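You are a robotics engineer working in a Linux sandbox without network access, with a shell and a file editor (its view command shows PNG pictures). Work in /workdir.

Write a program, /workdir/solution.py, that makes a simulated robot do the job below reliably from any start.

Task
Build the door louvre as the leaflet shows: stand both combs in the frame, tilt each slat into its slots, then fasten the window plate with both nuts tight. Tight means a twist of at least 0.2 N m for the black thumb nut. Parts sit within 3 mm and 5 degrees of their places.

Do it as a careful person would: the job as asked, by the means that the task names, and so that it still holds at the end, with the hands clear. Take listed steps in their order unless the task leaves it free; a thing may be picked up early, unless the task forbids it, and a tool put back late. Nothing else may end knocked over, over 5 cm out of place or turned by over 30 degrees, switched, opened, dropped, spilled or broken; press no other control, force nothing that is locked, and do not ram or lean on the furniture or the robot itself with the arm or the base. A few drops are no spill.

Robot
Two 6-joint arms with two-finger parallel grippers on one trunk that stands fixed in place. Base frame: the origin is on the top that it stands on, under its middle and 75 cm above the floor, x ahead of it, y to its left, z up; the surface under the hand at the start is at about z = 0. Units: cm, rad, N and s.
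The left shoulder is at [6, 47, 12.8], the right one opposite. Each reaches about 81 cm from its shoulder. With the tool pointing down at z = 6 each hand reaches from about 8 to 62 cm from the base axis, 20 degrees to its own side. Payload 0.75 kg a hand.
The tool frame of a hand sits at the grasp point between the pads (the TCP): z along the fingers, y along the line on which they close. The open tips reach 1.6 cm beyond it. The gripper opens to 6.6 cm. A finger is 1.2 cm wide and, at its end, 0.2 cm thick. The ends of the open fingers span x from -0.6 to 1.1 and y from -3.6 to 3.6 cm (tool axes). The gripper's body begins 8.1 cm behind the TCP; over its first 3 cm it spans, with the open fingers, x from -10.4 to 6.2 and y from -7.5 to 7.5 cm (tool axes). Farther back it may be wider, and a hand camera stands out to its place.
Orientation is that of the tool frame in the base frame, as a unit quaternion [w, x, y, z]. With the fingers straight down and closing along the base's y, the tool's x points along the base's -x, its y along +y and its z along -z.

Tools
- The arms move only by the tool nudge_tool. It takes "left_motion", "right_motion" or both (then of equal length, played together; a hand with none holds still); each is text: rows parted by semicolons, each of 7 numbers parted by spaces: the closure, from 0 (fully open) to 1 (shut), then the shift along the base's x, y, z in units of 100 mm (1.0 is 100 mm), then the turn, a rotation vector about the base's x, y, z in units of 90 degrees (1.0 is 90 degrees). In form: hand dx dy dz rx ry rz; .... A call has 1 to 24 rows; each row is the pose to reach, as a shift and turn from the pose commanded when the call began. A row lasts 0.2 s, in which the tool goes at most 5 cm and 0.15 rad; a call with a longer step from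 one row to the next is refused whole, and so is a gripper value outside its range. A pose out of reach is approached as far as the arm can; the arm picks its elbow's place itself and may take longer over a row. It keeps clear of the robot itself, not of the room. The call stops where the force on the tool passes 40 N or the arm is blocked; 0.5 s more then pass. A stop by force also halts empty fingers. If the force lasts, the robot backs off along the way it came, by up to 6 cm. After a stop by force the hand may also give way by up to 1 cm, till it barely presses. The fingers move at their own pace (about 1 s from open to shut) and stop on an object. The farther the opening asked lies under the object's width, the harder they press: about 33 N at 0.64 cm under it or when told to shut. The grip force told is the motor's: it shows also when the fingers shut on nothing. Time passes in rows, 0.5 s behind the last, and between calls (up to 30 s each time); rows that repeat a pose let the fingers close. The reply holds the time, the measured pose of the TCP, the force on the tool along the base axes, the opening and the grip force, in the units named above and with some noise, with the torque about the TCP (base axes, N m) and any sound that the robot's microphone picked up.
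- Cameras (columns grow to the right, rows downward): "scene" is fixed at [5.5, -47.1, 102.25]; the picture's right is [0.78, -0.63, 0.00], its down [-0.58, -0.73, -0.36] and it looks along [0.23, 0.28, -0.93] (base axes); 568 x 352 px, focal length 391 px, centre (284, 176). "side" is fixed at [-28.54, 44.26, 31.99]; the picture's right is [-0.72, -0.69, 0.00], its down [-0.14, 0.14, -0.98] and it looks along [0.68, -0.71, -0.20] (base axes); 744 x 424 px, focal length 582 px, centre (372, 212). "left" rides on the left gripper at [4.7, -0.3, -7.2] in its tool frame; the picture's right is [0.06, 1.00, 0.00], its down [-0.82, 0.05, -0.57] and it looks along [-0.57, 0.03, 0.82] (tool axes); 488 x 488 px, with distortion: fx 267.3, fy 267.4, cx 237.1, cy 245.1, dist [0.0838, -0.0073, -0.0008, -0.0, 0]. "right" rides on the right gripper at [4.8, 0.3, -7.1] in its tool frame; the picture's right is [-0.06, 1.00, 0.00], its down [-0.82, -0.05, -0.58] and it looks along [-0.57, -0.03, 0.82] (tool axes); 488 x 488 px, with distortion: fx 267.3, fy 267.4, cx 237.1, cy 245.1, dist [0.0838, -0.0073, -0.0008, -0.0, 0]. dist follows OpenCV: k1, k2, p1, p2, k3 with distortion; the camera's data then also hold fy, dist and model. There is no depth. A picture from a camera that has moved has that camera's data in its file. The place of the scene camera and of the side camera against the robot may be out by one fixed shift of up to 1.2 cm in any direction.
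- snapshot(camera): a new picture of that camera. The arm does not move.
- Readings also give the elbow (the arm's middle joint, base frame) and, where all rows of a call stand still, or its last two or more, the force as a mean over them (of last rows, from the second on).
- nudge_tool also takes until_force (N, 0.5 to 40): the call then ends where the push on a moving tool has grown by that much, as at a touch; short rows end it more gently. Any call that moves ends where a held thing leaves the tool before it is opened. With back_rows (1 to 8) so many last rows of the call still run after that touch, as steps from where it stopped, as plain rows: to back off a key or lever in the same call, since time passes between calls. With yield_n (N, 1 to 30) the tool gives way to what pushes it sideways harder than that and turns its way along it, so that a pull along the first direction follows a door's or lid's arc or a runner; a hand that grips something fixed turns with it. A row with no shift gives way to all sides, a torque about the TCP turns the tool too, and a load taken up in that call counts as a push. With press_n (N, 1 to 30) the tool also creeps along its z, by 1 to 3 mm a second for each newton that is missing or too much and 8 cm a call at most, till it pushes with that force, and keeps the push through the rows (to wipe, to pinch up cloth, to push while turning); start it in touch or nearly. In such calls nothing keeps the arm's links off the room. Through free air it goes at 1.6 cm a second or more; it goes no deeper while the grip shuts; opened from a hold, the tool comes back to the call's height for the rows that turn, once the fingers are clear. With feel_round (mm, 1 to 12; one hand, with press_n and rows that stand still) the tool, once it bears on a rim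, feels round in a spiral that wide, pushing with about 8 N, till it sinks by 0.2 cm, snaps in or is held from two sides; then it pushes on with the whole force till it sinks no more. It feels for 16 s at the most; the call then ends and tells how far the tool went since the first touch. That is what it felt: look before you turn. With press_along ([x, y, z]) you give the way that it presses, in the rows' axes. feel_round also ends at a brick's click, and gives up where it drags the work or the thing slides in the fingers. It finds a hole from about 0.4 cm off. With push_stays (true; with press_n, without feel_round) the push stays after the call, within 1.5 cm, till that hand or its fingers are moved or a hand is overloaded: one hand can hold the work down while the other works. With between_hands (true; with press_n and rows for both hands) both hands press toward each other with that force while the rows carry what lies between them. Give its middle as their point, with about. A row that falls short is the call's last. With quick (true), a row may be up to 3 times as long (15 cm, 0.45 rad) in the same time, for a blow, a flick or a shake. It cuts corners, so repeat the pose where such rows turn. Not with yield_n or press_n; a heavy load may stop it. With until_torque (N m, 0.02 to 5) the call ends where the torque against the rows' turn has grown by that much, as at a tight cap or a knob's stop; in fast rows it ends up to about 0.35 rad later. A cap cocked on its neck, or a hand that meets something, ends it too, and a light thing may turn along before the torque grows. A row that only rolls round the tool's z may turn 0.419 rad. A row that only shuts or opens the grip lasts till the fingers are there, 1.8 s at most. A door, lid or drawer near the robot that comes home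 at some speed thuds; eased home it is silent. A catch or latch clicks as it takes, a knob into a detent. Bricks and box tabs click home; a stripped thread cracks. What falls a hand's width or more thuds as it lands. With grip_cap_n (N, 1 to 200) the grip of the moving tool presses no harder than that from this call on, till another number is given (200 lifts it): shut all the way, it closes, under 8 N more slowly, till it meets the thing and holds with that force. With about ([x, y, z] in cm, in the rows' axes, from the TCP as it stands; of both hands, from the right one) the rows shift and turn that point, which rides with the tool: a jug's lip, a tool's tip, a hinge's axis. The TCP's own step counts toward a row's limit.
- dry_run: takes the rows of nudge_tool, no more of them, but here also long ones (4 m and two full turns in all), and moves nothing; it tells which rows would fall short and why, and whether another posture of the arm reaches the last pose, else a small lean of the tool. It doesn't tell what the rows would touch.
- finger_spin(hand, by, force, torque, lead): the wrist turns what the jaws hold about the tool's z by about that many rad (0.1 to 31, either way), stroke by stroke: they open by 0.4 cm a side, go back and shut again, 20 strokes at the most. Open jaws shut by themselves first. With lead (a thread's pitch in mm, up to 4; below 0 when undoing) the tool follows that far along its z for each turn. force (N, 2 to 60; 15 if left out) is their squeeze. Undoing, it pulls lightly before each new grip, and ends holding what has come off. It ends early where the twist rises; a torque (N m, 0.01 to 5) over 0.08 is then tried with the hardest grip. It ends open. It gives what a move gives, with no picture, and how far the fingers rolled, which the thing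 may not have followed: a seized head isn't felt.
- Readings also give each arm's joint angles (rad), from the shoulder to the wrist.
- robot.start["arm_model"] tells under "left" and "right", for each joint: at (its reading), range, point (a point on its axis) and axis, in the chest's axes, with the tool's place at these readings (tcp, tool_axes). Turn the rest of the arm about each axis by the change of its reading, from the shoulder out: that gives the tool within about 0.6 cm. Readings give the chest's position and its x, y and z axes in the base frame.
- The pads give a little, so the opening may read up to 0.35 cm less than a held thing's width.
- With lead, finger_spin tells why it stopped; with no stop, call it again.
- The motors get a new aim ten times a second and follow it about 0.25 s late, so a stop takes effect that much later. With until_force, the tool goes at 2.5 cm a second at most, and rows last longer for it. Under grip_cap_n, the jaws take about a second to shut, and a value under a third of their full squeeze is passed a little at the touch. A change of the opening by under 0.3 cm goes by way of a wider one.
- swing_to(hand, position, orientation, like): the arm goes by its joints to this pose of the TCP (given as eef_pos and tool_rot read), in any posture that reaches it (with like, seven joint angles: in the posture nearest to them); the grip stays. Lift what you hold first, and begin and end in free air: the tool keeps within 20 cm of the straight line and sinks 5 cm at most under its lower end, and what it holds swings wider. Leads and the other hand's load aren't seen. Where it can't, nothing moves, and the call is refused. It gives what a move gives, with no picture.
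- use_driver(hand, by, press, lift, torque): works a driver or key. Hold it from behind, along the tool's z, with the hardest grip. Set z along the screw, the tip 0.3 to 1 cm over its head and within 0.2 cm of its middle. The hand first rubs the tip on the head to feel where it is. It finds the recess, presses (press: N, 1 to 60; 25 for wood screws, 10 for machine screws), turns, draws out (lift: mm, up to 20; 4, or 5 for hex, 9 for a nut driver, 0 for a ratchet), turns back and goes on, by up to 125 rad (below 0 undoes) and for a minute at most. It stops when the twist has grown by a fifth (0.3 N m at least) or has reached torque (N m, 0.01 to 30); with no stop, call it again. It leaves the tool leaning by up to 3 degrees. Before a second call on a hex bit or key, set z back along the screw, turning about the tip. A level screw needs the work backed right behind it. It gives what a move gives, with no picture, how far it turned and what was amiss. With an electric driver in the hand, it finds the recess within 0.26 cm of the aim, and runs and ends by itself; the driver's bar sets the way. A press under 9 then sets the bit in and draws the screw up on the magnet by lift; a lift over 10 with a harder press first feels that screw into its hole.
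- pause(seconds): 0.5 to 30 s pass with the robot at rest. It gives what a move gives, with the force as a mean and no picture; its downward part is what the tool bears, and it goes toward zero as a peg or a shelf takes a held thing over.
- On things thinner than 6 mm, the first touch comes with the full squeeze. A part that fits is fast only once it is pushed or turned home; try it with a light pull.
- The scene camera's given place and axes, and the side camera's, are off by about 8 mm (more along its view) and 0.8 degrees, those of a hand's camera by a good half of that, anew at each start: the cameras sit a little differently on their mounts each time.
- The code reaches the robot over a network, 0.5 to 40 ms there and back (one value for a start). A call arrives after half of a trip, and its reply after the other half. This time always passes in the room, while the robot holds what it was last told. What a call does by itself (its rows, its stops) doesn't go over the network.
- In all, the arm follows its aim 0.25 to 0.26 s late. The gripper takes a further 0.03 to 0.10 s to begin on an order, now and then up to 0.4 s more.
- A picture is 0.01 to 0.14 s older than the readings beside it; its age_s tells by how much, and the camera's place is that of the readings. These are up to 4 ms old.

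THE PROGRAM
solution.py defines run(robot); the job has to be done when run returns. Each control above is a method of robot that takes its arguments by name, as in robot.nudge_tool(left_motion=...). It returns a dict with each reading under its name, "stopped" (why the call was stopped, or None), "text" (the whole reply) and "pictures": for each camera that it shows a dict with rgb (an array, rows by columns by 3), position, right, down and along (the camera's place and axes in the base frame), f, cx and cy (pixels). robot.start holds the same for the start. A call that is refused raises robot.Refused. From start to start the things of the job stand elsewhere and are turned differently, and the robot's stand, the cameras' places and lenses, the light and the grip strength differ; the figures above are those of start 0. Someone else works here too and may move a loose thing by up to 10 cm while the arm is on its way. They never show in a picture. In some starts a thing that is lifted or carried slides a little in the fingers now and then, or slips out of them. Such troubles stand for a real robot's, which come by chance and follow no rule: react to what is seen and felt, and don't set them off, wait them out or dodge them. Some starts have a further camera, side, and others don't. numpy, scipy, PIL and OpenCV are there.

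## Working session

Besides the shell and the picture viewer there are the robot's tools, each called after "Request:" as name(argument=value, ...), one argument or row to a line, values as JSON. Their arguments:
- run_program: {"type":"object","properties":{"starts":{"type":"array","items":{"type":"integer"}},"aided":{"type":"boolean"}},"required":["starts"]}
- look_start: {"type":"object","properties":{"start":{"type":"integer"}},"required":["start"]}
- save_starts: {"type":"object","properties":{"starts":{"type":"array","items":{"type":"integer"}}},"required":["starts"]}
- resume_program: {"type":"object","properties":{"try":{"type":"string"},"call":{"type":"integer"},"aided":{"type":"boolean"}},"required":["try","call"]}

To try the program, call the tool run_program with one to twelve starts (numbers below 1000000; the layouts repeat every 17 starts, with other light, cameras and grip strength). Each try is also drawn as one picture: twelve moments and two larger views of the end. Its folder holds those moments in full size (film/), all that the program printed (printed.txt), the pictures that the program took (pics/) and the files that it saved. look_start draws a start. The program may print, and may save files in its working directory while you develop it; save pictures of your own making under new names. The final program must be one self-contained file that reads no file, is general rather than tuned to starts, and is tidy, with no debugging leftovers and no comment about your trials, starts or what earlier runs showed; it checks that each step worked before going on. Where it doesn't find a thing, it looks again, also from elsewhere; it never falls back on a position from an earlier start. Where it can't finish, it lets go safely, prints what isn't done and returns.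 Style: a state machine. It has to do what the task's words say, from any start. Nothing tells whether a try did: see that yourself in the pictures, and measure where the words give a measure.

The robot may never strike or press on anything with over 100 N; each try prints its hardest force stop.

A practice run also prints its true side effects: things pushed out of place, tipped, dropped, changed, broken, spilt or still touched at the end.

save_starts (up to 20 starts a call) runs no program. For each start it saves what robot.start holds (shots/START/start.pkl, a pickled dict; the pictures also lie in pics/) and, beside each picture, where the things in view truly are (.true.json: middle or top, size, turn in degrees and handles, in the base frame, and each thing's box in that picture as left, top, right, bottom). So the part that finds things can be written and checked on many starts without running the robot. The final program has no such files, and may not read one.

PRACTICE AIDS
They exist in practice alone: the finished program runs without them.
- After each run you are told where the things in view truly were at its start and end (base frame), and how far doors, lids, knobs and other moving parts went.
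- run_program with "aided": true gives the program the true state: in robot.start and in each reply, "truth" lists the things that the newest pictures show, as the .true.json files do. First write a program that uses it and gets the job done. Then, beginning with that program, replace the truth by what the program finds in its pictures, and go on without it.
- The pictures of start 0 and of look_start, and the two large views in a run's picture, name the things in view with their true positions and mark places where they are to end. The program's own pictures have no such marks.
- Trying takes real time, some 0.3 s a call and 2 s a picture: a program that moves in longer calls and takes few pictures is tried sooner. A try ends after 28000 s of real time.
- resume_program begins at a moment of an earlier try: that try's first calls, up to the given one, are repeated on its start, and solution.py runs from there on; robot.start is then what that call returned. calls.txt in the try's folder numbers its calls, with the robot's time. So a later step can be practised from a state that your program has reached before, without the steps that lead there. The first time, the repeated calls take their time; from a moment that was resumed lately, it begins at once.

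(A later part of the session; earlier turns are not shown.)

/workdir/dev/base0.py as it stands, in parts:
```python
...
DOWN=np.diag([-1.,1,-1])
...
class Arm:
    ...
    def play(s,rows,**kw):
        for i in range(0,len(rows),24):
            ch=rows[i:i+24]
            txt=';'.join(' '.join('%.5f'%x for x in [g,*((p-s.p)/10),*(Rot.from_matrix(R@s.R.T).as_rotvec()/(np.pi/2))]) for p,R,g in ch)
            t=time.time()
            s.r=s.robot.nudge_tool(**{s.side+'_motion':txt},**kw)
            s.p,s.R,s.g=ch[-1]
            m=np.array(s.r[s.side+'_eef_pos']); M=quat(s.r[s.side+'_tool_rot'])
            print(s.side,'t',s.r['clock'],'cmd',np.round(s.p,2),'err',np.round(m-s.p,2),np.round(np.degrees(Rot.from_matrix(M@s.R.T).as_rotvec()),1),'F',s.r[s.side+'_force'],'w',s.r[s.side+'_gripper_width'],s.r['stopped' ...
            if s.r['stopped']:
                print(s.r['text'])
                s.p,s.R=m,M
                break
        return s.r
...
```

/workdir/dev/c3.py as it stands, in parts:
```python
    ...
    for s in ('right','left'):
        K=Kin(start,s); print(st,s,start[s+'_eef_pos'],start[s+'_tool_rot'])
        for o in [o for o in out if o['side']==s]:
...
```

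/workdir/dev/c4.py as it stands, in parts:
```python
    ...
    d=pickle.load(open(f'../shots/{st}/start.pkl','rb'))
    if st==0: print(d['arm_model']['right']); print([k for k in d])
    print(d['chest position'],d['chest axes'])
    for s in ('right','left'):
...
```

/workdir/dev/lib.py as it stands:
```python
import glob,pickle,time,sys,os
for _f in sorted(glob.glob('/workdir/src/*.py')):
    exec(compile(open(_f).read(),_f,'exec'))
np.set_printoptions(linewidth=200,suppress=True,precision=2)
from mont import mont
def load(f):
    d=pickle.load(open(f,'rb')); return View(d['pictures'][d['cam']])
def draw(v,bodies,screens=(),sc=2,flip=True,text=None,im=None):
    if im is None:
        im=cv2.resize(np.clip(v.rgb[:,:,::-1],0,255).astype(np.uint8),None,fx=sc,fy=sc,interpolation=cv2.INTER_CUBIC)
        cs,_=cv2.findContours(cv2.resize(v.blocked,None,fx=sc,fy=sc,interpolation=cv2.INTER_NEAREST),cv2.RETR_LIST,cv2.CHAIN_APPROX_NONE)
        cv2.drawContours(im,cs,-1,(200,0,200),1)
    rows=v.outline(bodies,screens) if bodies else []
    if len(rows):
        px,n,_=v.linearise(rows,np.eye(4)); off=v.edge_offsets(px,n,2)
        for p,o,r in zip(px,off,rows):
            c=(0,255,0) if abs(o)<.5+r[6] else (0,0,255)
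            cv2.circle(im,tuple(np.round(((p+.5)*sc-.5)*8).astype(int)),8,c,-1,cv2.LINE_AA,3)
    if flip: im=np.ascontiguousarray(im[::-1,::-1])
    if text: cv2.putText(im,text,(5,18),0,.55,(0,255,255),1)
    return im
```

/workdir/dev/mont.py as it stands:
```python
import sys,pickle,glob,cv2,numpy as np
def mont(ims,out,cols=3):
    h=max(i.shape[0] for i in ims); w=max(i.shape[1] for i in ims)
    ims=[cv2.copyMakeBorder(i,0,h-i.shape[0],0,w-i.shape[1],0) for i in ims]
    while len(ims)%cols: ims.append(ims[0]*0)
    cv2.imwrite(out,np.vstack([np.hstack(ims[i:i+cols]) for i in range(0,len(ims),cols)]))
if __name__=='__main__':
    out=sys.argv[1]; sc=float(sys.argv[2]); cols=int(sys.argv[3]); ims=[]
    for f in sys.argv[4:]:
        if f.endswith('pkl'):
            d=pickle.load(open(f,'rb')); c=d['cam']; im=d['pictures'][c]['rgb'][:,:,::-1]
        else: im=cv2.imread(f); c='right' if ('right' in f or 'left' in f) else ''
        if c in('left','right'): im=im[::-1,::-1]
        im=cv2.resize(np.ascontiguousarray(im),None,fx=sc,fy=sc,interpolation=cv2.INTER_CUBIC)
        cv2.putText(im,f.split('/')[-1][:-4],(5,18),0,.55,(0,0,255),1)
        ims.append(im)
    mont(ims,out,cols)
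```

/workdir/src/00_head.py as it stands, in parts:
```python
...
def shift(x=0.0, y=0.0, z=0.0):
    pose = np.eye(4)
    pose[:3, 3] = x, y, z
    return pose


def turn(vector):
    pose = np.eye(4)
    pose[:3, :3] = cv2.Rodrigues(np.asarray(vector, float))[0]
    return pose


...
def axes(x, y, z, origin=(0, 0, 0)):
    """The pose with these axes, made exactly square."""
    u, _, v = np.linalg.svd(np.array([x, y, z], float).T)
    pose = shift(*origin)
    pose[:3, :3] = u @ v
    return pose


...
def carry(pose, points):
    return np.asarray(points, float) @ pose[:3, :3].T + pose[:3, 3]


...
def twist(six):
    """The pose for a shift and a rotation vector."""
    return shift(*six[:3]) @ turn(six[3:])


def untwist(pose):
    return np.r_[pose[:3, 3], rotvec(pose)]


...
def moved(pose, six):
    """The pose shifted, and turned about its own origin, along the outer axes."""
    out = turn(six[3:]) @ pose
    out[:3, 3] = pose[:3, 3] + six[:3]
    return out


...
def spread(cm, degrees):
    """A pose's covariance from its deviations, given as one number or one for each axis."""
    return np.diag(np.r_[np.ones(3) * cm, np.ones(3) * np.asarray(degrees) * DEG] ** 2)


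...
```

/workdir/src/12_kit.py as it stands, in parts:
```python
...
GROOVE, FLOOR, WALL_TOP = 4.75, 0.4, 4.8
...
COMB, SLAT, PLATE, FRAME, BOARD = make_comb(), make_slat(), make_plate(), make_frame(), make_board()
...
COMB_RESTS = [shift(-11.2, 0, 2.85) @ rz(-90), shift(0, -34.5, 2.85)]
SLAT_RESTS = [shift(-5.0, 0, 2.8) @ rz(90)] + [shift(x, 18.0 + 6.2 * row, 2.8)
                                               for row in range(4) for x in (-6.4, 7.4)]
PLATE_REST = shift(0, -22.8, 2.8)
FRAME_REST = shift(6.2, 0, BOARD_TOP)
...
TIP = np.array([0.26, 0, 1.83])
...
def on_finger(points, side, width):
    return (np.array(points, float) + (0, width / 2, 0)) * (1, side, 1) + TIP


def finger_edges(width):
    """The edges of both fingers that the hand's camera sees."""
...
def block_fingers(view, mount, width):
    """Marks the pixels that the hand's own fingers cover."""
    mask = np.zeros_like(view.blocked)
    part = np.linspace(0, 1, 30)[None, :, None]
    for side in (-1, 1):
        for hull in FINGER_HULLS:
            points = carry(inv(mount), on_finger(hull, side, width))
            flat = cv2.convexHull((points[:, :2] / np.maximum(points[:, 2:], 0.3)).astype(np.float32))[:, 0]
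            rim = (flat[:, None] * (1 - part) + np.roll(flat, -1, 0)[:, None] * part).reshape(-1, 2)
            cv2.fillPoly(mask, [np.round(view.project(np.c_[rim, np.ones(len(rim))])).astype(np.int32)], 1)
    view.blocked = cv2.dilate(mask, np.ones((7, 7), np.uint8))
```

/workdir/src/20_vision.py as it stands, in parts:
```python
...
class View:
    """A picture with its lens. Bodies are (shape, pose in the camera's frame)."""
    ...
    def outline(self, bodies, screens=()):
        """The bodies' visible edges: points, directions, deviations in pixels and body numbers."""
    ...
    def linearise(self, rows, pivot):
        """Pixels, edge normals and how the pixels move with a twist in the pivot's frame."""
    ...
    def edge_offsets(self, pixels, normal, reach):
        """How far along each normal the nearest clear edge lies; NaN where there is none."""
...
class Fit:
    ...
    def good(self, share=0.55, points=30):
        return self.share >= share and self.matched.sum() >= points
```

View /workdir/v/a.png

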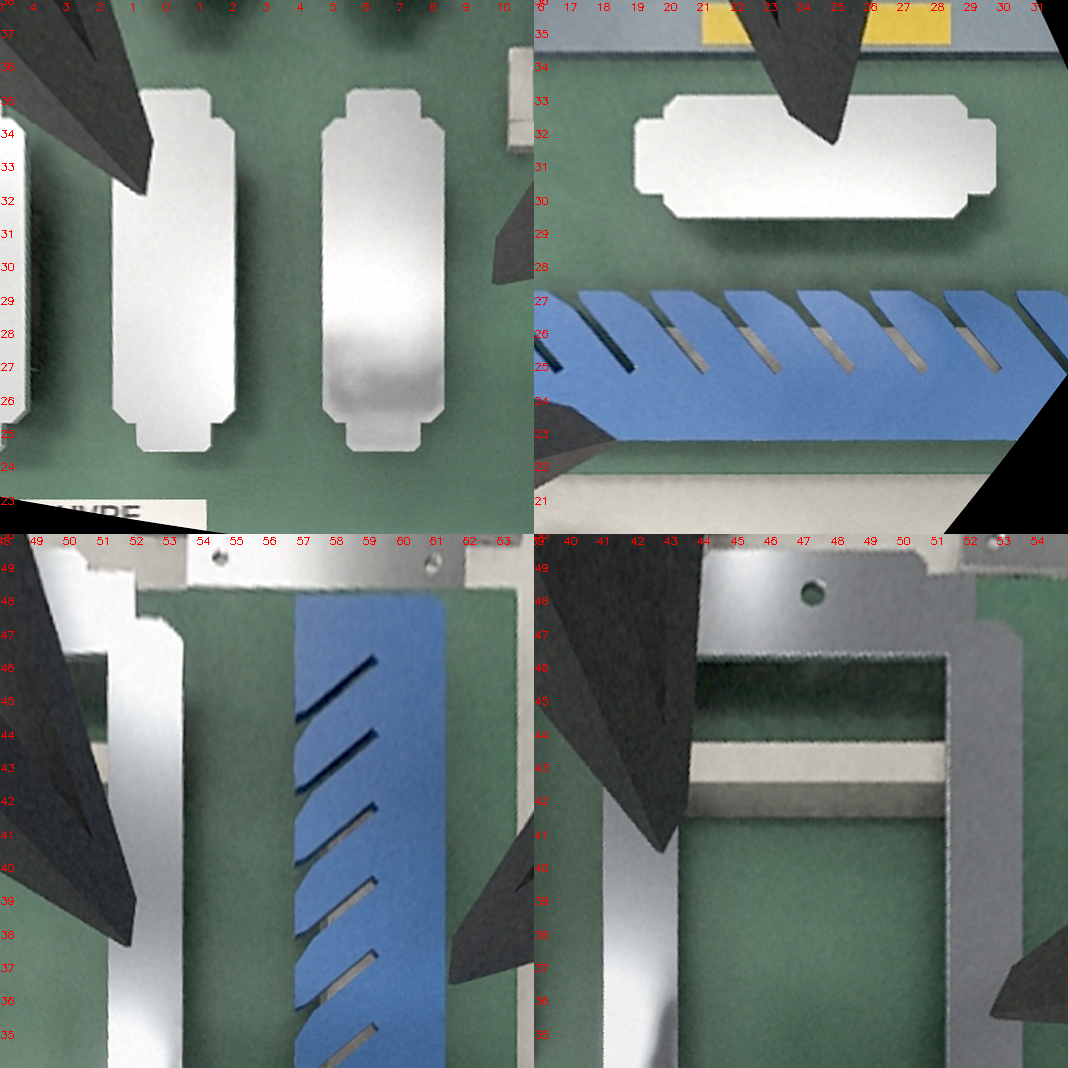

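```bash
cd /workdir; cat > src/30_arm.py <<'EOF'


# ---------------------------------------------------------------------------------------------
# The arms
# ---------------------------------------------------------------------------------------------

class Linkage:
    """An arm as its readings describe it. Joints: waist, shoulder, elbow, forearm, wrist, roll."""

    AXES = (EZ, EY, EY, EZ, EY, EZ)
    USED = [0, 1, 3, 4, 5, 6]

    def __init__(self, start, side):
        model = start["arm_model"][side]
        at, point, self.range = (np.array(model[key])[self.USED] for key in ("at", "point", "range"))
        way = np.sign(model["axis"][0][2])
        self.sense = np.array([way, 1, 1, way, 1, way])
        self.shoulder = point[1] + EZ * start["chest position"][2]
        self.upper = (point[2] - point[1]) @ (turn(EZ * way * at[0]) @ turn(EY * at[1]))[:3, :3]
        self.fore = np.linalg.norm(point[4] - point[2])
        self.hand = np.linalg.norm(model["tcp"] - point[4])
        self.links = [shift(*self.shoulder), shift(), shift(*self.upper), shift(z=self.fore), shift(), shift()]

    def frames(self, joints):
        frames, pose = [], np.eye(4)
        for link, axis, angle in zip(self.links, self.AXES, joints):
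            pose = pose @ link @ turn(axis * angle)
            frames.append(pose)
        return frames + [pose @ shift(z=self.hand)]

    def forward(self, joints):
        return self.frames(joints)[-1]

    def backward(self, pose):
        x, y, z = pose[:3, 3] - self.hand * pose[:3, 2] - self.shoulder
        upper, tilt = np.linalg.norm(self.upper), np.arctan2(self.upper[0], self.upper[2])
        bend = np.arccos(np.clip((x * x + y * y + z * z - upper ** 2 - self.fore ** 2)
                                 / (2 * upper * self.fore), -1, 1))
        line = np.arctan2(np.hypot(x, y), z) - np.arctan2(self.fore * np.sin(bend), upper + self.fore * np.cos(bend))
        waist = np.arctan2(y, x)
        wrist = (turn(EZ * waist) @ turn(EY * (line + bend))).T @ pose
        return np.array([waist, line - tilt, bend + tilt, np.arctan2(wrist[1, 2], wrist[0, 2]),
                         np.arccos(np.clip(wrist[2, 2], -1, 1)), np.arctan2(wrist[2, 1], -wrist[2, 0])])

    def margin(self, joints):
        """How far the joints are from their stops, a stretched elbow and a straight wrist."""
        low, high = self.range.T
        return min((joints - low).min(), (high - joints).min(), joints[2] - 0.5, joints[4] - 0.3)

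    def weights(self, joints):
        """About what the arm's own weight loads each joint with, in N m."""
        frames = self.frames(joints)
        elbow, wrist, tool = (frames[i][:3, 3] for i in (2, 4, 6))
        masses = [(0.8, (self.shoulder + elbow) / 2, 1), (0.7, (elbow + wrist) / 2, 2), (0.9, (wrist + tool) / 2, 5)]
        loads = np.zeros(6)
        for j, (frame, axis) in enumerate(zip(frames, self.AXES)):
            x, y, _ = sum(mass * (place - frame[:3, 3]) for mass, place, last in masses if last >= j)
            loads[j] = 0.098 * (frame[:3, :3] @ axis) @ (-y, x, 0)
        return loads


class Calibration:
    """A Kalman filter for what the readings miss: joint zeros, sag, the arm's place, the camera's mount."""

    ZEROS, SAG, PLACE, MOUNT = slice(0, 6), slice(6, 12), slice(12, 18), slice(18, 24)

    def __init__(self, linkage, mount, pivot):
        self.linkage, self.nominal_mount, self.pivot = linkage, mount, pivot
        self.state = np.zeros(24)
        self.cov = np.diag(np.r_[0.01, 0.012, 0.012, 0.03, 0.03, 0.06, 0, 0.001, 0.003, 0.006, 0.006, 0,
                                 1.2, 1.2, 0.4, 0.01, 0.01, 0.015, 0.4, 0.4, 0.4, 0.007, 0.007, 0.007] ** 2)

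    def place(self, state):
        return self.pivot @ twist(state[self.PLACE]) @ inv(self.pivot)

    def mount(self, state=None):
        return self.nominal_mount @ twist((self.state if state is None else state)[self.MOUNT])

    def tool(self, joints, state=None, loads=None):
        state = self.state if state is None else state
        loads = self.linkage.weights(joints) if loads is None else loads
        return self.place(state) @ self.linkage.forward(joints + state[self.ZEROS] + state[self.SAG] * loads)

    def joints(self, tool):
        true = self.linkage.backward(inv(self.place(self.state)) @ tool)
        return true - self.state[self.ZEROS] - self.state[self.SAG] * self.linkage.weights(true)

    def camera_model(self, joints):
        loads = self.linkage.weights(joints)
        return lambda state: self.tool(joints, state, loads) @ self.mount(state)

    @staticmethod
    def slopes(model, state):
        into = inv(model(state))
        changes = np.array([into @ model(state + 1e-5 * step) for step in np.eye(len(state))])
        return np.c_[changes[:, :3, 3], changes[:, 2, 1], changes[:, 0, 2], changes[:, 1, 0]].T / 1e-5

    def doubt(self, model):
        """The covariance of the pose that the model gives, in that pose's frame."""
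        slopes = self.slopes(model, self.state)
        return slopes @ self.cov @ slopes.T

    def learn(self, model, seen, noise):
        state = self.state
        for _ in range(2):
            slopes = self.slopes(model, state)
            gain = self.cov @ slopes.T @ np.linalg.inv(slopes @ self.cov @ slopes.T + noise)
            state = self.state + gain @ (untwist(inv(model(state)) @ seen) + slopes @ (state - self.state))
        self.state, self.cov = state, self.cov - gain @ slopes @ self.cov


class Friction:
    """Learns by how much each joint's command has to lead it, moving up or down."""

    def __init__(self):
        self.state = np.c_[np.zeros(6), np.zeros(6), [0.004, 0.012, 0.009, 0.005, 0.004, 0.006]]
        self.cov = np.array([np.diag([0.004, 0.003, 0.003]) ** 2] * 6)

    @staticmethod
    def terms(loads, way):
        return np.c_[np.ones(6), loads, way]

    def lead(self, loads, way):
        return (self.state * self.terms(loads, way)).sum(1)

    def way(self, loads, lead):
        """Where each joint stands in its dead band, from -1 to 1."""
        return np.clip((lead - self.lead(loads, np.zeros(6))) / np.maximum(self.state[:, 2], 0.002), -1, 1)

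    def learn(self, loads, way, lead, travel):
        self.cov[:, 0, 0] += (0.0007 + 0.003 * min(travel, 1.0)) ** 2
        for j, terms in enumerate(self.terms(loads, way)):
            if abs(way[j]) == 1:
                gain = self.cov[j] @ terms / (terms @ self.cov[j] @ terms + 0.0012 ** 2)
                self.state[j] += gain * (lead[j] - terms @ self.state[j])
                self.cov[j] -= np.outer(gain, terms @ self.cov[j])


class Arm:
    """One arm. Its poses are true ones, in the kit's world; a path is a list of (joints, opening)."""

    OPEN = 6.6
    DEAD = np.array([0.0005, 0.0005, 0.0005, 0.0015, 0.0015, 0.002])

    def __init__(self, start, side, pivot):
        self.side, self.linkage, self.friction = side, Linkage(start, side), Friction()
        self.read(start)
        self.command, self.opening, self.aim = self.told, self.OPEN, self.joints
        self.calibration = Calibration(self.linkage, inv(self.told) @ View(start["pictures"][side]).told, pivot)

    def read(self, reply):
        w, x, y, z = reply[self.side + "_tool_rot"]
        self.told = shift(*reply[self.side + "_eef_pos"]) @ turn(Rotation.from_quat([x, y, z, w]).as_rotvec())
        self.joints = self.linkage.backward(self.told)
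        self.width, self.squeeze = reply[self.side + "_gripper_width"], reply[self.side + "_grasp_force"]
        self.force = np.array(reply[self.side + "_force"])

    @property
    def pose(self):
        return self.calibration.tool(self.joints)

    @property
    def goal(self):
        return self.calibration.tool(self.aim)

    @property
    def camera(self):
        return self.pose @ self.calibration.mount()

    def margin(self, *poses):
        return min(self.linkage.margin(self.calibration.joints(pose)) for pose in poses)

    def path(self):
        return Path(self)

    def commands(self, path):
        """The poses to command so that the joints, in spite of their friction, follow the path."""
        way = self.friction.way(self.linkage.weights(self.joints), self.linkage.backward(self.command) - self.joints)
        anchor, pushed, rows = self.joints, np.zeros(6), []
        for joints, opening in path:
            moving = np.abs(joints - anchor) > self.DEAD
            way = np.where(moving, np.sign(joints - anchor), way)
            anchor, pushed = np.where(moving, joints, anchor), np.where(moving, way, pushed)
            lead = self.friction.lead(self.linkage.weights(anchor), way)
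            rows.append((self.linkage.forward(anchor + lead), opening, pushed, joints))
        return rows


class Path(list):
    """Builds an arm's path, row by row, from where it was last aimed."""

    def __init__(self, arm):
        super().__init__()
        self.arm, self.joints, self.opening = arm, arm.aim, arm.opening

    def add(self, joints):
        self.joints = joints
        self.append((joints, self.opening))
        return self

    def swing(self, pose, pace=1.0):
        """Goes there by the joints, easing in and out."""
        start, end = self.joints, self.arm.calibration.joints(pose)
        poses = [self.arm.linkage.forward(start + (end - start) * part) for part in np.linspace(0, 1, 9)]
        steps = np.array([gap(a, b) for a, b in zip(poses, poses[1:])])
        need = 8 * max(np.linalg.norm(steps[:, :3], axis=1).max() / 4.2, np.linalg.norm(steps[:, 3:], axis=1).max() / 0.135)
        count = int(np.ceil(need / pace)) + 1
        speeds = np.r_[0.5, np.ones(count - 2), 0.5] if count > 2 else np.ones(count)
        for part in np.cumsum(speeds) / speeds.sum():
            self.add(start + (end - start) * part)
        return self

    def line(self, pose, step=1.5):
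        """Goes there straight, by rows of this length."""
        start = self.arm.calibration.tool(self.joints)
        six = gap(start, pose)
        count = int(np.ceil(max(np.linalg.norm(six[:3]) / step, np.linalg.norm(six[3:]) / 0.1, 0.01)))
        for part in np.arange(1, count + 1) / count:
            self.add(self.arm.calibration.joints(moved(start, six * part)))
        return self

    def wait(self, rows=1):
        for _ in range(rows):
            self.add(self.joints)
        return self

    def fingers(self, opening):
        """Sets the opening from the next row on."""
        self.opening = opening
        return self


class Body:
    """Both arms: plays their paths and keeps track of what was commanded."""

    def __init__(self, robot, pivot):
        self.robot = robot
        self.left, self.right = self.arms = [Arm(robot.start, side, pivot) for side in ("left", "right")]

    def take(self, reply):
        for arm in self.arms:
            arm.read(reply)
        return reply

    def anchor(self, arm):
        """Gives the arm a known command again, after a call that moved it by itself."""
        x, y, z, w = Rotation.from_matrix(arm.told[:3, :3]).as_quat()
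        like = np.insert(arm.joints * arm.linkage.sense, 2, 0.0)
        arm.command = arm.told
        self.take(self.robot.swing_to(hand=arm.side, position=arm.told[:3, 3].tolist(), orientation=[w, x, y, z],
                                      like=like.tolist()))
        arm.aim = arm.joints

    def play(self, *paths, free=True, **options):
        """Plays the paths together and gives the reason of a stop, if any; free means that nothing is touched."""
        paths = [path for path in paths if path]
        rows = {path.arm: self.within_limits(path.arm, path.arm.commands(path)) for path in paths}
        count = max(map(len, rows.values()), default=0)
        before = {arm: arm.joints for arm in rows}
        for first in range(0, count, 24):
            chunks = {arm: [mine[min(i, len(mine) - 1)] for i in range(first, min(first + 24, count))]
                      for arm, mine in rows.items()}
            motions = {arm.side + "_motion": ";".join(self.row(arm, *row[:2]) for row in chunk)
                       for arm, chunk in chunks.items()}
            reply = self.take(self.robot.nudge_tool(**motions, **options))
            for arm, chunk in chunks.items():
                arm.command, arm.opening, _, arm.aim = chunk[-1]
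            if reply["stopped"]:
                for arm in chunks:
                    arm.command, arm.aim = arm.told, arm.joints
                return reply["stopped"]
        for arm, mine in rows.items() if free else ():
            arm.friction.learn(arm.linkage.weights(arm.joints), mine[-1][2],
                               arm.linkage.backward(arm.command) - arm.joints, np.abs(arm.joints - before[arm]).max())
        return None

    @staticmethod
    def within_limits(arm, rows):
        """Splits the rows that are longer than the robot takes."""
        out, last = [], arm.command
        for pose, *rest in rows:
            six = gap(last, pose)
            count = int(max(np.linalg.norm(six[:3]) / 4.9, np.linalg.norm(six[3:]) / 0.148)) + 1
            out += [(moved(last, six * (i + 1) / count), *rest) for i in range(count)]
            last = pose
        return out

    @staticmethod
    def row(arm, pose, opening):
        six = gap(arm.command, pose) / np.repeat([10, np.pi / 2], 3)
        return " ".join("%.6f" % value for value in (np.clip(1 - opening / arm.OPEN, 0, 1), *six))

    def settle(self, goals, within=0.06, tries=4):
        """Corrects the arms, in free air, till their fingertips are at these poses."""
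        for _ in range(tries):
            misses = {arm: gap(arm.pose @ shift(*TIP), pose @ shift(*TIP)) for arm, pose in goals.items()}
            off = [arm for arm, miss in misses.items()
                   if np.linalg.norm(miss[:3]) > within or np.linalg.norm(miss[3:]) > within / 8]
            if not off:
                break
            self.play(*(arm.path().line(goals[arm]) for arm in off))
EOF
cat > dev/r1.py <<'EOF'
from lib import *
d=pickle.load(open('../shots/0/start.pkl','rb'))
K=shift(36.2,-24.5,0)
L,R=[Arm(d,s,K) for s in ('left','right')]
for a in (L,R):
    print(a.joints,np.array(d[a.side+'_joint angles'])[a.linkage.USED]*a.linkage.sense,gap(a.told,a.pose))
t=time.time(); p=R.path().swing(shift(30,-10,15)@rx(90)@DOWN); c=R.commands(p); print(len(p),time.time()-t)
t=time.time(); m=R.calibration.camera_model(R.joints); print(np.sqrt(np.diag(R.calibration.doubt(m))),time.time()-t)
F=K@FRAME_REST
def pinch(depth,half,lean=0,at=0):
    # tool in part frame
    return shift(at,half-depth,0)@rz(lean)@axes(-EX,-EZ,-EY)@shift(*-TIP)
print(np.linalg.det(axes(-EX,-EZ,-EY)))
for i in (0,1,2,4,8):
    S=F@shift(0,8.22-2.15*i,3.26)@rx(50)
    for lean in (0,15,30,45):
        T=S@pinch(1,1.8,lean); T2=S@shift(0,5,0)@pinch(1,1.8,lean)
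        print(i,lean,T[:3,2],R.calibration.joints(T),'%.2f %.2f'%(R.margin(T),R.margin(T2)))
EOF
cd dev; python3 r1.py
```

```text
[-0.95  0.56  0.73  0.    1.87 -0.95] [-0.95  0.56  0.73 -0.    1.87 -0.95] [ 0.  0. -0.  0.  0.  0.]
[ 0.68  0.02  1.42 -0.    1.71  0.68] [ 0.68  0.02  1.42 -0.    1.71  0.68] [-0.  0. -0.  0. -0. -0.]
23 0.009552717208862305
[1.43 1.22 1.08 0.04 0.05 0.05] 0.004017829895019531
1.0
0 0 [ 0.   -0.64 -0.77] [ 0.89  0.99  0.67 -0.47  2.02  0.8 ] 0.17 -0.30
0 15 [ 0.26 -0.62 -0.74] [ 0.97  0.8   1.05 -0.61  1.72  0.91] 0.42 0.23
0 30 [ 0.5  -0.56 -0.66] [ 1.04  0.67  1.34 -0.8   1.49  1.06] 0.55 0.50
0 45 [ 0.71 -0.45 -0.54] [ 1.1   0.6   1.58 -1.04  1.32  1.27] 0.62 0.61
1 0 [ 0.   -0.64 -0.77] [ 0.87  0.89  0.86 -0.46  1.92  0.82] 0.27 -0.16
1 15 [ 0.26 -0.62 -0.74] [ 0.94  0.73  1.18 -0.61  1.66  0.93] 0.49 0.37
1 30 [ 0.5  -0.56 -0.66] [ 1.01  0.62  1.45 -0.81  1.44  1.09] 0.60 0.57
1 45 [ 0.71 -0.45 -0.54] [ 1.07  0.55  1.68 -1.06  1.29  1.3 ] 0.67 0.66
2 0 [ 0.   -0.64 -0.77] [ 0.84  0.81  1.01 -0.46  1.85  0.83] 0.35 0.13
2 15 [ 0.26 -0.62 -0.74] [ 0.92  0.67  1.29 -0.62  1.6   0.94] 0.55 0.43
2 30 [ 0.5  -0.56 -0.66] [ 0.99  0.56  1.54 -0.83  1.39  1.1 ] 0.66 0.63
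2 45 [ 0.71 -0.45 -0.54] [ 1.05  0.5   1.77 -1.09  1.25  1.33] 0.72 0.72
4 0 [ 0.   -0.64 -0.77] [ 0.79  0.69  1.23 -0.48  1.73  0.83] 0.47 0.29
4 15 [ 0.26 -0.62 -0.74] [ 0.86  0.56  1.49 -0.65  1.5   0.95] 0.66 0.55
4 30 [ 0.5  -0.56 -0.66] [ 0.94  0.47  1.72 -0.86  1.31  1.13] 0.76 0.75
4 45 [ 0.71 -0.45 -0.54] [ 1.    0.41  1.93 -1.14  1.18  1.38] 0.81 0.82
8 0 [ 0.   -0.64 -0.77] [ 0.65  0.51  1.56 -0.54  1.55  0.8 ] 0.65 0.50
8 15 [ 0.26 -0.62 -0.74] [ 0.73  0.39  1.79 -0.71  1.33  0.94] 0.83 0.73
8 30 [ 0.5  -0.56 -0.66] [ 0.8   0.3   2.01 -0.96  1.15  1.16] 0.85 0.92
8 45 [ 0.71 -0.45 -0.54] [ 0.85  0.25  2.21 -1.29  1.05  1.47] 0.75 0.84
```

```bash
cd /workdir; python3 - <<'EOF'
import re
p='src/30_arm.py'; s=open(p).read()
s=s.replace('''        for arm, mine in rows.items() if free else ():
            arm.friction.learn(arm.linkage.weights(arm.joints), mine[-1][2],
                               arm.linkage.backward(arm.command) - arm.joints, np.abs(arm.joints - before[arm]).max())
        return None
''','''        for arm, mine in rows.items():
            if free:
                lead, travel = arm.linkage.backward(arm.command) - arm.joints, np.abs(arm.joints - before[arm]).max()
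                arm.friction.learn(arm.linkage.weights(arm.joints), mine[-1][2], lead, travel)
            else:
                arm.aim = arm.joints
        return None

    def grip(self, arm, opening, **options):
        """Moves the fingers alone and waits for them."""
        arm.opening = opening
        self.take(self.robot.nudge_tool(**{arm.side + "_motion": self.row(arm, arm.command, opening)}, **options))
        arm.aim = arm.joints
''')
open(p,'w').write(s)
EOF
cat > src/40_bench.py <<'EOF'


# ---------------------------------------------------------------------------------------------
# What lies where
# ---------------------------------------------------------------------------------------------

class Part:
    """A thing on the bench. While an arm holds it, grip is its pose in that tool's frame."""

    def __init__(self, name, shape, pose):
        self.name, self.shape, self.place = name, shape, pose
        self.holder, self.grip, self.known = None, None, True

    @property
    def pose(self):
        return self.holder.pose @ self.grip if self.holder else self.place

    def give_to(self, arm):
        pose = self.pose
        self.holder, self.grip, self.place = arm, inv(arm.pose) @ pose if arm else None, pose


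class Bench:
    """The parts, and the looks that keep them and the arms' calibration up to date."""

    def __init__(self, robot, body, board):
        self.robot, self.body = robot, body
        self.board, self.frame = Part("board", BOARD, board), Part("frame", FRAME, board @ FRAME_REST)
        self.plate = Part("window plate", PLATE, board @ PLATE_REST)
        self.combs = [Part("comb", COMB, board @ rest) for rest in COMB_RESTS]
        self.slats = [Part("slat", SLAT, board @ rest) for rest in SLAT_RESTS]
        self.parts = [self.board, self.frame, self.plate] + self.combs + self.slats

    def picture(self, camera):
        return View(self.robot.snapshot(camera=camera)["pictures"][camera])

    def bodies(self, view, parts):
        return [(part.shape, inv(view.camera) @ part.pose) for part in parts if part.known]

    def learn_mount(self, arm, view):
        """Finds the camera's place on the hand from where the fingers show."""
        calibration = arm.calibration
        mount = calibration.mount()
        fit = view.fit([(finger_edges(arm.width), inv(mount))], np.eye(4), spread(0.4, 0.35), tries=120)
        if fit.good(0.85):
            calibration.learn(calibration.mount, mount @ inv(fit.pose), fit.cov + spread(0.05, 0.1))
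        return fit.good(0.85)

    def look(self, arm, view=None):
        """Takes a picture with the hand's camera and calibrates the arm on the parts that lie still."""
        view = view or self.picture(arm.side)
        view.camera = arm.camera
        for hand in self.body.arms:
            block_fingers(view, inv(hand.pose) @ view.camera, hand.width)
        model = arm.calibration.camera_model(arm.joints)
        doubt = arm.calibration.doubt(model)
        still = [part for part in self.parts if not part.holder]
        held = [part for part in self.parts if part.holder]
        tries = int(np.clip(200 * np.sqrt(np.trace(doubt[:3, :3])), 20, 400))
        view.fit_of_kit = fit = view.fit(self.bodies(view, still), np.eye(4), doubt + spread(0.12, 0.25),
                                         self.bodies(view, held), tries)
        if fit.good(0.6, 120):
            arm.calibration.learn(model, view.camera @ inv(fit.pose), fit.cov + spread(0.025, 0.05))
            view.camera = arm.camera
        return view

    def measure(self, view, part, cov, guess=None, tries=40):
        """Fits one part near a guess, with this covariance in its own frame; the fit's pose is in the world."""
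        pose = inv(view.camera) @ (part.pose if guess is None else guess)
        others = self.bodies(view, [other for other in self.parts if other is not part])
        fit = view.fit([(part.shape, pose)], pose, cov, others, tries)
        fit.pose = view.camera @ fit.pose
        return fit
EOF
python3 - <<'EOF'
p='/workdir/src/12_kit.py'; s=open(p).read()
s=s.replace('''    """Marks the pixels that the hand's own fingers cover."""''','''    """Marks the pixels that a hand's fingers cover; mount is the camera's pose in that hand's frame."""''')
s=s.replace('''            points = carry(inv(mount), on_finger(hull, side, width))
''','''            points = carry(inv(mount), on_finger(hull, side, width))
            if points[:, 2].max() < 1:
                continue
''')
s=s.replace("    view.blocked = cv2.dilate(mask, np.ones((7, 7), np.uint8))","    view.blocked |= cv2.dilate(mask, np.ones((7, 7), np.uint8))")
open(p,'w').write(s)
EOF
cat > dev/build.py <<'EOF'
import glob,sys
s=''.join(open(f).read() for f in sorted(glob.glob('/workdir/src/*.py')))
for f in sys.argv[1:]: s+='\n\n'+open('/workdir/dev/'+f).read()
open('/workdir/solution.py','w').write(s); compile(s,'s','exec'); print(len(s.splitlines()),'lines')
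EOF
cat > dev/dbg.py <<'EOF'
import pickle,time
np.set_printoptions(linewidth=200,suppress=True,precision=2)
D=np.array([1,1,1,57.3,57.3,57.3])
class Spy:
    """counts calls, keeps the last reply"""
    def __init__(s,robot,n=0): s.r=robot; s.n=n; s.start=robot.start; s.Refused=robot.Refused; s.truth=None; s.clock=0; s.t0=time.time(); s.spent={}
    def __getattr__(s,name):
        def call(**kw):
            t=time.time(); s.n+=1; r=getattr(s.r,name)(**kw); s.spent[name]=s.spent.get(name,0)+time.time()-t
            if r.get('truth'): s.truth=r['truth']
            s.clock=r.get('clock',s.clock); s.last=r
            if r.get('stopped'): print('  STOP',s.n,r['text'])
            elif 'sound' in r.get('text','') or 'heard' in r.get('text',''): print('  SOUND',s.n,r['text'][-200:])
            return r
        return call
def draw(v,bodies,screens=(),sc=2,text=None):
    im=cv2.resize(np.clip(v.rgb[:,:,::-1],0,255).astype(np.uint8),None,fx=sc,fy=sc,interpolation=cv2.INTER_CUBIC)
    cs,_=cv2.findContours(cv2.resize(v.blocked,None,fx=sc,fy=sc,interpolation=cv2.INTER_NEAREST),cv2.RETR_LIST,cv2.CHAIN_APPROX_NONE)
    cv2.drawContours(im,cs,-1,(200,0,200),1)
    rows=v.outline(bodies,screens) if bodies else []
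    if len(rows):
        px,n,_=v.linearise(rows,np.eye(4)); off=v.edge_offsets(px,n,2)
        for p,o,r in zip(px,off,rows):
            c=(0,255,0) if abs(o)<.5+r[6] else (0,0,255)
            cv2.circle(im,tuple(np.round(((p+.5)*sc-.5)*8).astype(int)),8,c,-1,cv2.LINE_AA,3)
    if v.rgb.shape[0]==v.rgb.shape[1]: im=np.ascontiguousarray(im[::-1,::-1])
    if text: cv2.putText(im,text,(5,18),0,.55,(0,255,255),1)
    return im
EOF
cat > dev/e1.py <<'EOF'
def edge_grip(at,depth,behind):
    return shift(at,0,depth if behind else -depth)@(rz(180) if behind else DOWN)@shift(*-TIP)
def pinch(half,depth,lean):
    return shift(0,half-depth,0)@rz(lean)@axes(-EX,-EZ,-EY)@shift(*-TIP)
def run(robot):
    robot=Spy(robot); K=shift(36.2,-24.5,0)
    body=Body(robot,K); bench=Bench(robot,body,K); L,R=body.arms
    def show(v,tag):
        cv2.imwrite('d%03d_%s.jpg'%(robot.n,tag),draw(v,bench.bodies(v,bench.parts),sc=1.5,text='%d %s'%(robot.n,tag)))
    def st(tag,a,goal=None):
        goal=a.goal if goal is None else goal
        print('%3d %5.1f %-10s %s err'%(robot.n,robot.clock,tag,a.side),gap(goal@shift(*TIP),a.pose@shift(*TIP))*D,'F',a.force,'w',a.width,a.squeeze)
    def look(a,tag):
        c=a.camera; v=bench.look(a); f=v.fit_of_kit
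        print('    look',a.side,tag,'%.2f %d'%(f.share,f.matched.sum()),f.six*D); return v
    def meas(v,part,cov,tag):
        f=bench.measure(v,part,cov); print('    meas',tag,'%.2f %d'%(f.share,f.matched.sum()),f.six*D,'sd',np.sqrt(np.diag(f.cov))*D)
        if f.good():
            if part.holder: part.grip=inv(part.holder.pose)@f.pose
            else: part.place=f.pose
        show(v,tag); return f
    def truth(name,pose):
        for cam in ('scene',):
            robot.snapshot(camera=cam)
        if robot.truth:
            T=[t for t in robot.truth if name in str(t.get('name'))] if isinstance(robot.truth,list) else robot.truth
            print('    truth',pose[:3,3],T)
    def settle(goals,tag):
        for i in range(4):
            n=robot.n; body.settle(goals,tries=1)
            if n==robot.n: break
            for a in goals: st(tag+' fix',a,goals[a])
    for a in body.arms:
        v=View(robot.start['pictures'][a.side]); print(bench.learn_mount(a,v)); v=bench.look(a,v); print(v.fit_of_kit.share,v.fit_of_kit.six*D)
    for a in body.arms:
        t=a.told; body.anchor(a); print('anchor',robot.clock,gap(t,a.told)*D,robot.last['text'][:100])
    for pl,pr in ((shift(30,8,12)@DOWN,shift(36,-26,14)@rx(-30)@DOWN),(shift(27,0,14)@rx(-45)@DOWN,shift(34,-30,14)@rx(35)@DOWN),(shift(30,12,14)@rz(-40)@DOWN,shift(36,-24,14)@rz(-90)@DOWN)):
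        body.play(L.path().swing(pl),R.path().swing(pr))
        for a in body.arms: st('tour',a); show(look(a,'tour'),'tour')
    def pick(a,part,G,half):
        T=part.pose@G
        body.play(a.path().fingers(6.6).swing(T@shift(z=-6))); st('over',a)
        v=look(a,'over'); meas(v,part,spread([.3,.3,.03],[.3,.3,3]),'over')
        T=part.pose@G
        body.play(a.path().fingers(2*half+1.4).line(T@shift(z=-2.5)).line(T,1.0)); st('down',a)
        settle({a:T},'down')
        body.grip(a,0); st('shut',a,T); part.give_to(a)
        body.play(a.path().line(shift(z=2)@T,1).line(shift(z=8)@T,3)); st('lift',a)
        v=look(a,'lift'); meas(v,part,spread([.3,.1,.3],[4,4,2]),'held')
    def hand(part,give,take,H,G,opening,half,tag):
        T=H@G
        body.play(give.path().swing(H@inv(part.grip)),take.path().fingers(opening).swing(T@shift(z=-7))); st(tag,give); st(tag,take)
        v=look(give,tag); meas(v,part,spread([.3,.1,.3],[4,4,2]),tag+'_give')
        v=look(take,tag); f=bench.measure(v,part,spread(.3,2)); print('    taker sees %.2f %d'%(f.share,f.matched.sum()),f.six*D); show(v,tag+'_take')
        T=part.pose@G
        body.play(take.path().line(T@shift(z=-3),2).line(T,1)); st('reach',take)
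        settle({take:T},'reach')
        show(look(give,tag),tag+'_both')
        body.grip(take,0); st('shut',take,T); st('shut',give); part.give_to(take)
        body.grip(give,2*half+1.6); st('open',take,T)
        body.play(give.path().line(give.pose@shift(z=-2.5),1).line(give.pose@shift(z=-5),2)); st('back',give); st('back',take,T)
        v=look(give,tag); meas(v,part,spread(.3,2),tag+'_after')
        print('    in hand',untwist(part.grip@G)*D)
    def insert(part,S,tag,short=0):
        T=S@inv(part.grip); way=S[:3,1]
        up=lambda d: shift(*(way*d))@T
        body.play(R.path().swing(up(8)).line(up(5.2 if part.shape is COMB else 3.8)),L.path().swing(shift(28,8,14)@DOWN)); st('pre',R)
        settle({R:R.goal},'pre')
        show(look(R,tag),tag+'_pre')
        for d in (3,2,1,0+short,short-.3):
            body.play(R.path().line(up(d),.5),free=False); st('in %.1f'%d,R,up(d))
        show(look(R,tag),tag+'_in')
        part.give_to(None); print('    seat',untwist(inv(S)@part.pose)*D)
        body.grip(R,.8 if part.shape is SLAT else 2); st('open',R,T)
        body.play(R.path().line(shift(*(way*3.5))@R.pose,1).fingers(6.6).line(up(9),2.5)); part.place=S
        body.play(R.path().swing(shift(37,-24.5,14)@DOWN))
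        v=look(R,tag); meas(v,part,spread(.2,1.5),tag+'_done'); truth(part.name,part.pose)
    F=bench.frame.pose
    for comb,x in zip(bench.combs,(GROOVE,-GROOVE)):
        pick(R,comb,edge_grip(0.05,1.0,False),2.2)
        hand(comb,R,L,shift(25,-8,14)@rx(90),edge_grip(4.35,1.0,True),6.0,2.2,'relay')
        hand(comb,L,R,shift(24,-12,11)@rx(135),pinch(2.2,2.2,0),2.5,2.2,'vee')
        insert(comb,F@shift(x,0,2.6)@axes(-EY,EZ,-EX),'comb')
    slat=bench.slats[5]; slat.place=slat.place@rx(180)
    pick(L,slat,edge_grip(2.6,1.0,True),1.8)
    hand(slat,L,R,shift(24,-12,11)@rx(135),pinch(1.8,1.1,15),2.0,1.8,'vee')
    insert(slat,F@shift(0,8.22-2.15*2,3.26)@rx(50),'slat',short=.3)
    print(robot.spent,time.time()-robot.t0,robot.clock); print(L.friction.state*1e3,R.friction.state*1e3)
    print(L.calibration.state,R.calibration.state)
EOF
cat > dev/r2.py <<'EOF'
from lib import *
exec(open('e1.py').read())
d=pickle.load(open('../shots/0/start.pkl','rb'))
K=shift(36.2,-24.5,0)
L,R=[Arm(d,s,K) for s in ('left','right')]
def p(n,a,T): print(n,a.side,a.calibration.joints(T),'%.2f %.2f'%(a.margin(T),a.margin(T@shift(z=-7))))
H=shift(25,-8,14)@rx(90); p('relay',R,H@edge_grip(0,1,False)); p('relay',L,H@edge_grip(4.35,1,True))
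H=shift(24,-12,11)@rx(135); p('v',R,H@pinch(2.2,2.2,0)); p('v',R,H@pinch(1.8,1,15)); p('v',L,H@edge_grip(4.35,1,True))
for r in COMB_RESTS: p('comb',R,K@r@edge_grip(0,1,False))
for r in SLAT_RESTS: p('slat %s'%(K@r)[:2,3],R,K@r@edge_grip(0,1,False)); p('                  ',L,K@r@rx(180)@edge_grip(2.6,1,True))
for x in (4.75,-4.75): p('cseat',R,K@FRAME_REST@shift(x,0,2.6)@axes(-EY,EZ,-EX)@pinch(2.2,2.2,0))
EOF
cd dev; python3 r2.py; python3 build.py dbg.py e1.py
```

```text
relay right [ 0.76  0.23  2.43  2.27  1.25 -1.21] 0.68 0.52
relay left [-0.97  0.54  1.83 -2.37  0.96  1.06] 0.66 0.74
v right [ 0.82 -0.13  2.3   1.03  0.6   0.05] 0.30 0.52
v right [ 1.   -0.25  2.42  0.75  0.23  0.43] -0.07 0.16
v left [-1.1   0.57  1.31 -0.59  0.62 -0.72] 0.32 0.38
comb right [0.86 0.01 2.26 0.   0.88 2.43] 0.58 0.62
comb right [-0.38  0.1   2.13  0.    0.91 -0.38] 0.61 0.85
slat [ 31.2 -24.5] right [ 0.73  0.14  2.08  0.    0.92 -0.84] 0.62 0.86
                   left [-1.22  1.23  0.2   0.    1.72 -2.79] -0.30 -0.30
slat [29.8 -6.5] right [1.03 0.51 1.49 0.   1.14 1.03] 0.71 0.79
                   left [-1.11  1.2   0.2  -0.    1.75 -1.11] -0.30 -0.30
slat [43.6 -6.5] right [0.82 0.82 0.94 0.   1.39 0.82] 0.41 0.26
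                   left [-0.92  1.22  0.2  -0.    1.73 -0.92] -0.30 -0.30
slat [29.8 -0.3] right [1.1  0.69 1.16 0.   1.28 1.1 ] 0.53 0.52
                   left [-1.06  0.76  1.03 -0.    1.34 -1.06] 0.46 0.37
slat [43.6 -0.3] right [0.89 1.2  0.2  0.   1.75 0.89] -0.30 -0.30
                   left [-0.86  1.2   0.2  -0.    1.74 -0.86] -0.30 -0.30
slat [29.8  5.9] right [1.14 0.97 0.64 0.   1.53 1.14] 0.14 -0.30
                   left [-1.    0.57  1.39 -0.    1.19 -1.  ] 0.65 0.72
slat [43.6  5.9] right [0.95 1.21 0.2  0.   1.74 0.95] -0.30 -0.30
                   left [-0.79  0.94  0.7  -0.    1.5  -0.79] 0.20 -0.13
slat [29.8 12.1] right [1.18 1.21 0.2  0.   1.74 1.18] -0.30 -0.30
                   left [-0.92  0.41  1.65 -0.    1.08 -0.92] 0.78 0.90
slat [43.6 12.1] right [1.   1.22 0.2  0.   1.72 1.  ] -0.30 -0.30
                   left [-0.71  0.73  1.1  -0.    1.31 -0.71] 0.49 0.45
cseat right [0.5  0.47 1.48 0.   1.19 2.07] 0.75 0.81
cseat right [0.61 0.23 1.86 0.   1.05 2.18] 0.75 0.87
1032 lines
```

```bash
cd /workdir/dev; wc -l ../src/*; cat > r2.py <<'EOF'
from lib import *
exec(open('e1.py').read())
d=pickle.load(open('../shots/0/start.pkl','rb'))
K=shift(36.2,-24.5,0)
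L,R=[Arm(d,s,K) for s in ('left','right')]
def eg(at,behind,lean=0): return shift(at,0,0)@(rz(180) if behind else DOWN)@ry(-lean)@shift(0,0,1)@shift(*-TIP)
def m(a,T): return min(a.margin(T),a.margin(T@shift(z=-7)))
print((shift(0,0,0)@rx(180)@eg(3,True,20))[:3,2])
for x,y in ((25,-8),(25,-14),(28,-14),(28,-18),(20,-12),(16,-12)):
  for yaw in (0,-15,15):
    H=shift(x,y,13.5)@rz(yaw)@rx(90)
    print(x,y,yaw,'R relay',['%.2f'%m(R,H@eg(0,False,l)) for l in (0,15,30)],'L',['%.2f'%m(L,H@eg(3,True,l)) for l in (0,15,25)],'R pinch %.2f %.2f'%(m(R,H@pinch(2.2,2.2,0)),m(R,H@pinch(1.8,1,15))))
for dy in (0,-5):
  for r in SLAT_RESTS: print((K@r)[:2,3],'R',['%.2f'%m(R,shift(y=dy)@K@r@eg(-1,False,l)) for l in (0,15,25)],'L',['%.2f'%m(L,shift(y=dy)@K@r@rx(180)@eg(3,True,l)) for l in (0,15,25,35)],'L near',['%.2f'%m(L,shift(y=dy)@K@r@rx(180)@eg(-3,True,l)) for l in (0,15,25,35)])
EOF
python3 r2.py
```

```text
  110 ../src/00_head.py
   77 ../src/10_shapes.py
  127 ../src/12_kit.py
  214 ../src/20_vision.py
  310 ../src/30_arm.py
   73 ../src/40_bench.py
  911 total
[ 0.34 -0.   -0.94]
25 -8 0 R relay ['0.52', '0.31', '0.05'] L ['0.64', '0.16', '0.02'] R pinch 0.56 0.68
25 -8 -15 R relay ['0.31', '0.05', '0.41'] L ['0.58', '0.63', '0.32'] R pinch 0.56 0.59
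25 -8 15 R relay ['0.71', '0.52', '0.31'] L ['0.16', '0.18', '0.51'] R pinch 0.56 0.76
25 -14 0 R relay ['0.44', '0.22', '-0.07'] L ['0.54', '0.10', '0.10'] R pinch 0.63 0.74
25 -14 -15 R relay ['0.22', '-0.07', '0.21'] L ['0.45', '0.52', '0.28'] R pinch 0.63 0.66
25 -14 15 R relay ['0.61', '0.44', '0.22'] L ['0.11', '0.27', '0.56'] R pinch 0.63 0.81
28 -14 0 R relay ['0.54', '0.31', '0.07'] L ['0.52', '0.20', '0.01'] R pinch 0.61 0.75
28 -14 -15 R relay ['0.31', '0.07', '0.22'] L ['0.40', '0.51', '0.38'] R pinch 0.61 0.67
28 -14 15 R relay ['0.60', '0.54', '0.31'] L ['0.20', '0.19', '0.51'] R pinch 0.61 0.83
28 -18 0 R relay ['0.52', '0.28', '0.09'] L ['0.43', '0.16', '0.06'] R pinch 0.64 0.78
28 -18 -15 R relay ['0.28', '0.09', '0.08'] L ['0.29', '0.41', '0.34'] R pinch 0.64 0.71
28 -18 15 R relay ['0.54', '0.52', '0.28'] L ['0.17', '0.25', '0.44'] R pinch 0.64 0.82
20 -12 0 R relay ['0.30', '0.13', '0.13'] L ['0.47', '-0.04', '0.22'] R pinch 0.63 0.70
20 -12 -15 R relay ['0.13', '0.13', '0.31'] L ['0.57', '0.47', '0.13'] R pinch 0.63 0.62
20 -12 15 R relay ['0.55', '0.30', '0.13'] L ['-0.04', '0.38', '0.65'] R pinch 0.63 0.78
16 -12 0 R relay ['0.19', '-0.03', '0.15'] L ['0.35', '-0.00', '0.34'] R pinch 0.64 0.67
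16 -12 -15 R relay ['-0.03', '0.15', '0.37'] L ['0.61', '0.35', '-0.00'] R pinch 0.64 0.59
16 -12 15 R relay ['0.42', '0.19', '-0.03'] L ['-0.01', '0.50', '0.66'] R pinch 0.64 0.75
[ 31.2 -24.5] R ['0.62', '0.44', '0.39'] L ['-0.30', '-0.30', '-0.30', '-0.30'] L near ['-0.30', '-0.30', '-0.30', '-0.30']
[29.8 -6.5] R ['0.73', '0.68', '0.62'] L ['-0.30', '0.07', '0.31', '0.36'] L near ['-0.08', '0.30', '0.41', '0.42']
[43.6 -6.5] R ['0.33', '0.57', '0.62'] L ['-0.30', '-0.30', '-0.30', '-0.30'] L near ['-0.30', '-0.30', '-0.09', '0.21']
[29.8 -0.3] R ['0.55', '0.61', '0.63'] L ['0.35', '0.54', '0.57', '0.58'] L near ['0.56', '0.62', '0.63', '0.63']
[43.6 -0.3] R ['-0.30', '0.30', '0.43'] L ['-0.30', '-0.18', '0.30', '0.37'] L near ['-0.30', '0.35', '0.45', '0.48']
[29.8  5.9] R ['-0.14', '0.31', '0.42'] L ['0.65', '0.70', '0.62', '0.60'] L near ['0.74', '0.68', '0.64', '0.65']
[43.6  5.9] R ['-0.30', '-0.30', '-0.22'] L ['-0.30', '0.45', '0.52', '0.56'] L near ['0.41', '0.59', '0.64', '0.56']
[29.8 12.1] R ['-0.30', '-0.30', '-0.30'] L ['0.78', '0.59', '0.51', '0.49'] L near ['0.72', '0.58', '0.54', '0.56']
[43.6 12.1] R ['-0.30', '-0.30', '-0.30'] L ['0.42', '0.62', '0.54', '0.43'] L near ['0.64', '0.64', '0.51', '0.44']
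[ 31.2 -24.5] R ['0.59', '0.46', '0.45'] L ['-0.30', '-0.30', '-0.30', '-0.30'] L near ['-0.30', '-0.30', '-0.30', '-0.30']
[29.8 -6.5] R ['0.75', '0.59', '0.53'] L ['-0.30', '-0.30', '-0.30', '-0.30'] L near ['-0.30', '-0.30', '-0.30', '-0.06']
[43.6 -6.5] R ['0.58', '0.67', '0.53'] L ['-0.30', '-0.30', '-0.30', '-0.30'] L near ['-0.30', '-0.30', '-0.30', '-0.30']
[29.8 -0.3] R ['0.70', '0.70', '0.65'] L ['-0.30', '0.23', '0.39', '0.41'] L near ['0.14', '0.42', '0.46', '0.46']
[43.6 -0.3] R ['0.23', '0.53', '0.59'] L ['-0.30', '-0.30', '-0.30', '-0.07'] L near ['-0.30', '-0.30', '0.13', '0.29']
[29.8  5.9] R ['0.47', '0.57', '0.60'] L ['0.45', '0.58', '0.61', '0.61'] L near ['0.60', '0.65', '0.67', '0.66']
[43.6  5.9] R ['-0.30', '0.18', '0.39'] L ['-0.30', '0.07', '0.35', '0.41'] L near ['-0.18', '0.43', '0.49', '0.52']
[29.8 12.1] R ['-0.30', '0.18', '0.35'] L ['0.68', '0.68', '0.60', '0.58'] L near ['0.77', '0.66', '0.62', '0.63']
[43.6 12.1] R ['-0.30', '-0.30', '-0.30'] L ['0.01', '0.49', '0.55', '0.54'] L near ['0.49', '0.62', '0.61', '0.54']
```

```bash
cd /workdir/dev; sed -i 's/shift(25,-8,14)@rx(90)/shift(27,-12,13.5)@rx(90)/; s/shift(24,-12,11)@rx(135)/shift(27,-12,13.5)@rx(90)/' e1.py
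python3 - <<'EOF'
p='e1.py'; s=open(p).read()
s=s.replace("""        body.play(give.path().swing(H@inv(part.grip)),take.path().fingers(opening).swing(T@shift(z=-7))); st(tag,give); st(tag,take)
""","""        tp=take.path().fingers(opening)
        if tag=='vee' and part.shape is COMB: tp.line(take.goal@shift(z=-4),3).swing(shift(0,-8,4)@H@rx(20)@G@shift(z=-7))
        body.play(give.path().swing(H@inv(part.grip)),tp.swing(T@shift(z=-7))); st(tag,give); st(tag,take)
""").replace("shift(0,-8,4)@H@rx(20)@G","H@rx(40)@G")
s=s.replace("pick(L,slat,edge_grip(2.6,1.0,True),1.8)","pick(L,slat,edge_grip(3,1.0,True),1.8)")
s=s.replace("body.play(R.path().swing(up(8)).line(up(5.2 if part.shape is COMB else 3.8)),L.path().swing(shift(28,8,14)@DOWN)); st('pre',R)",
"body.play(R.path().line(shift(z=3)@R.goal),L.path().line(L.goal@shift(z=-5),3).swing(shift(28,12,18)@DOWN))\n        body.play(R.path().swing(up(9)).line(up(5.2 if part.shape is COMB else 3.8))); st('pre',R)")
open(p,'w').write(s)
EOF
python3 build.py dbg.py e1.py
```

```text
1035 lines
```

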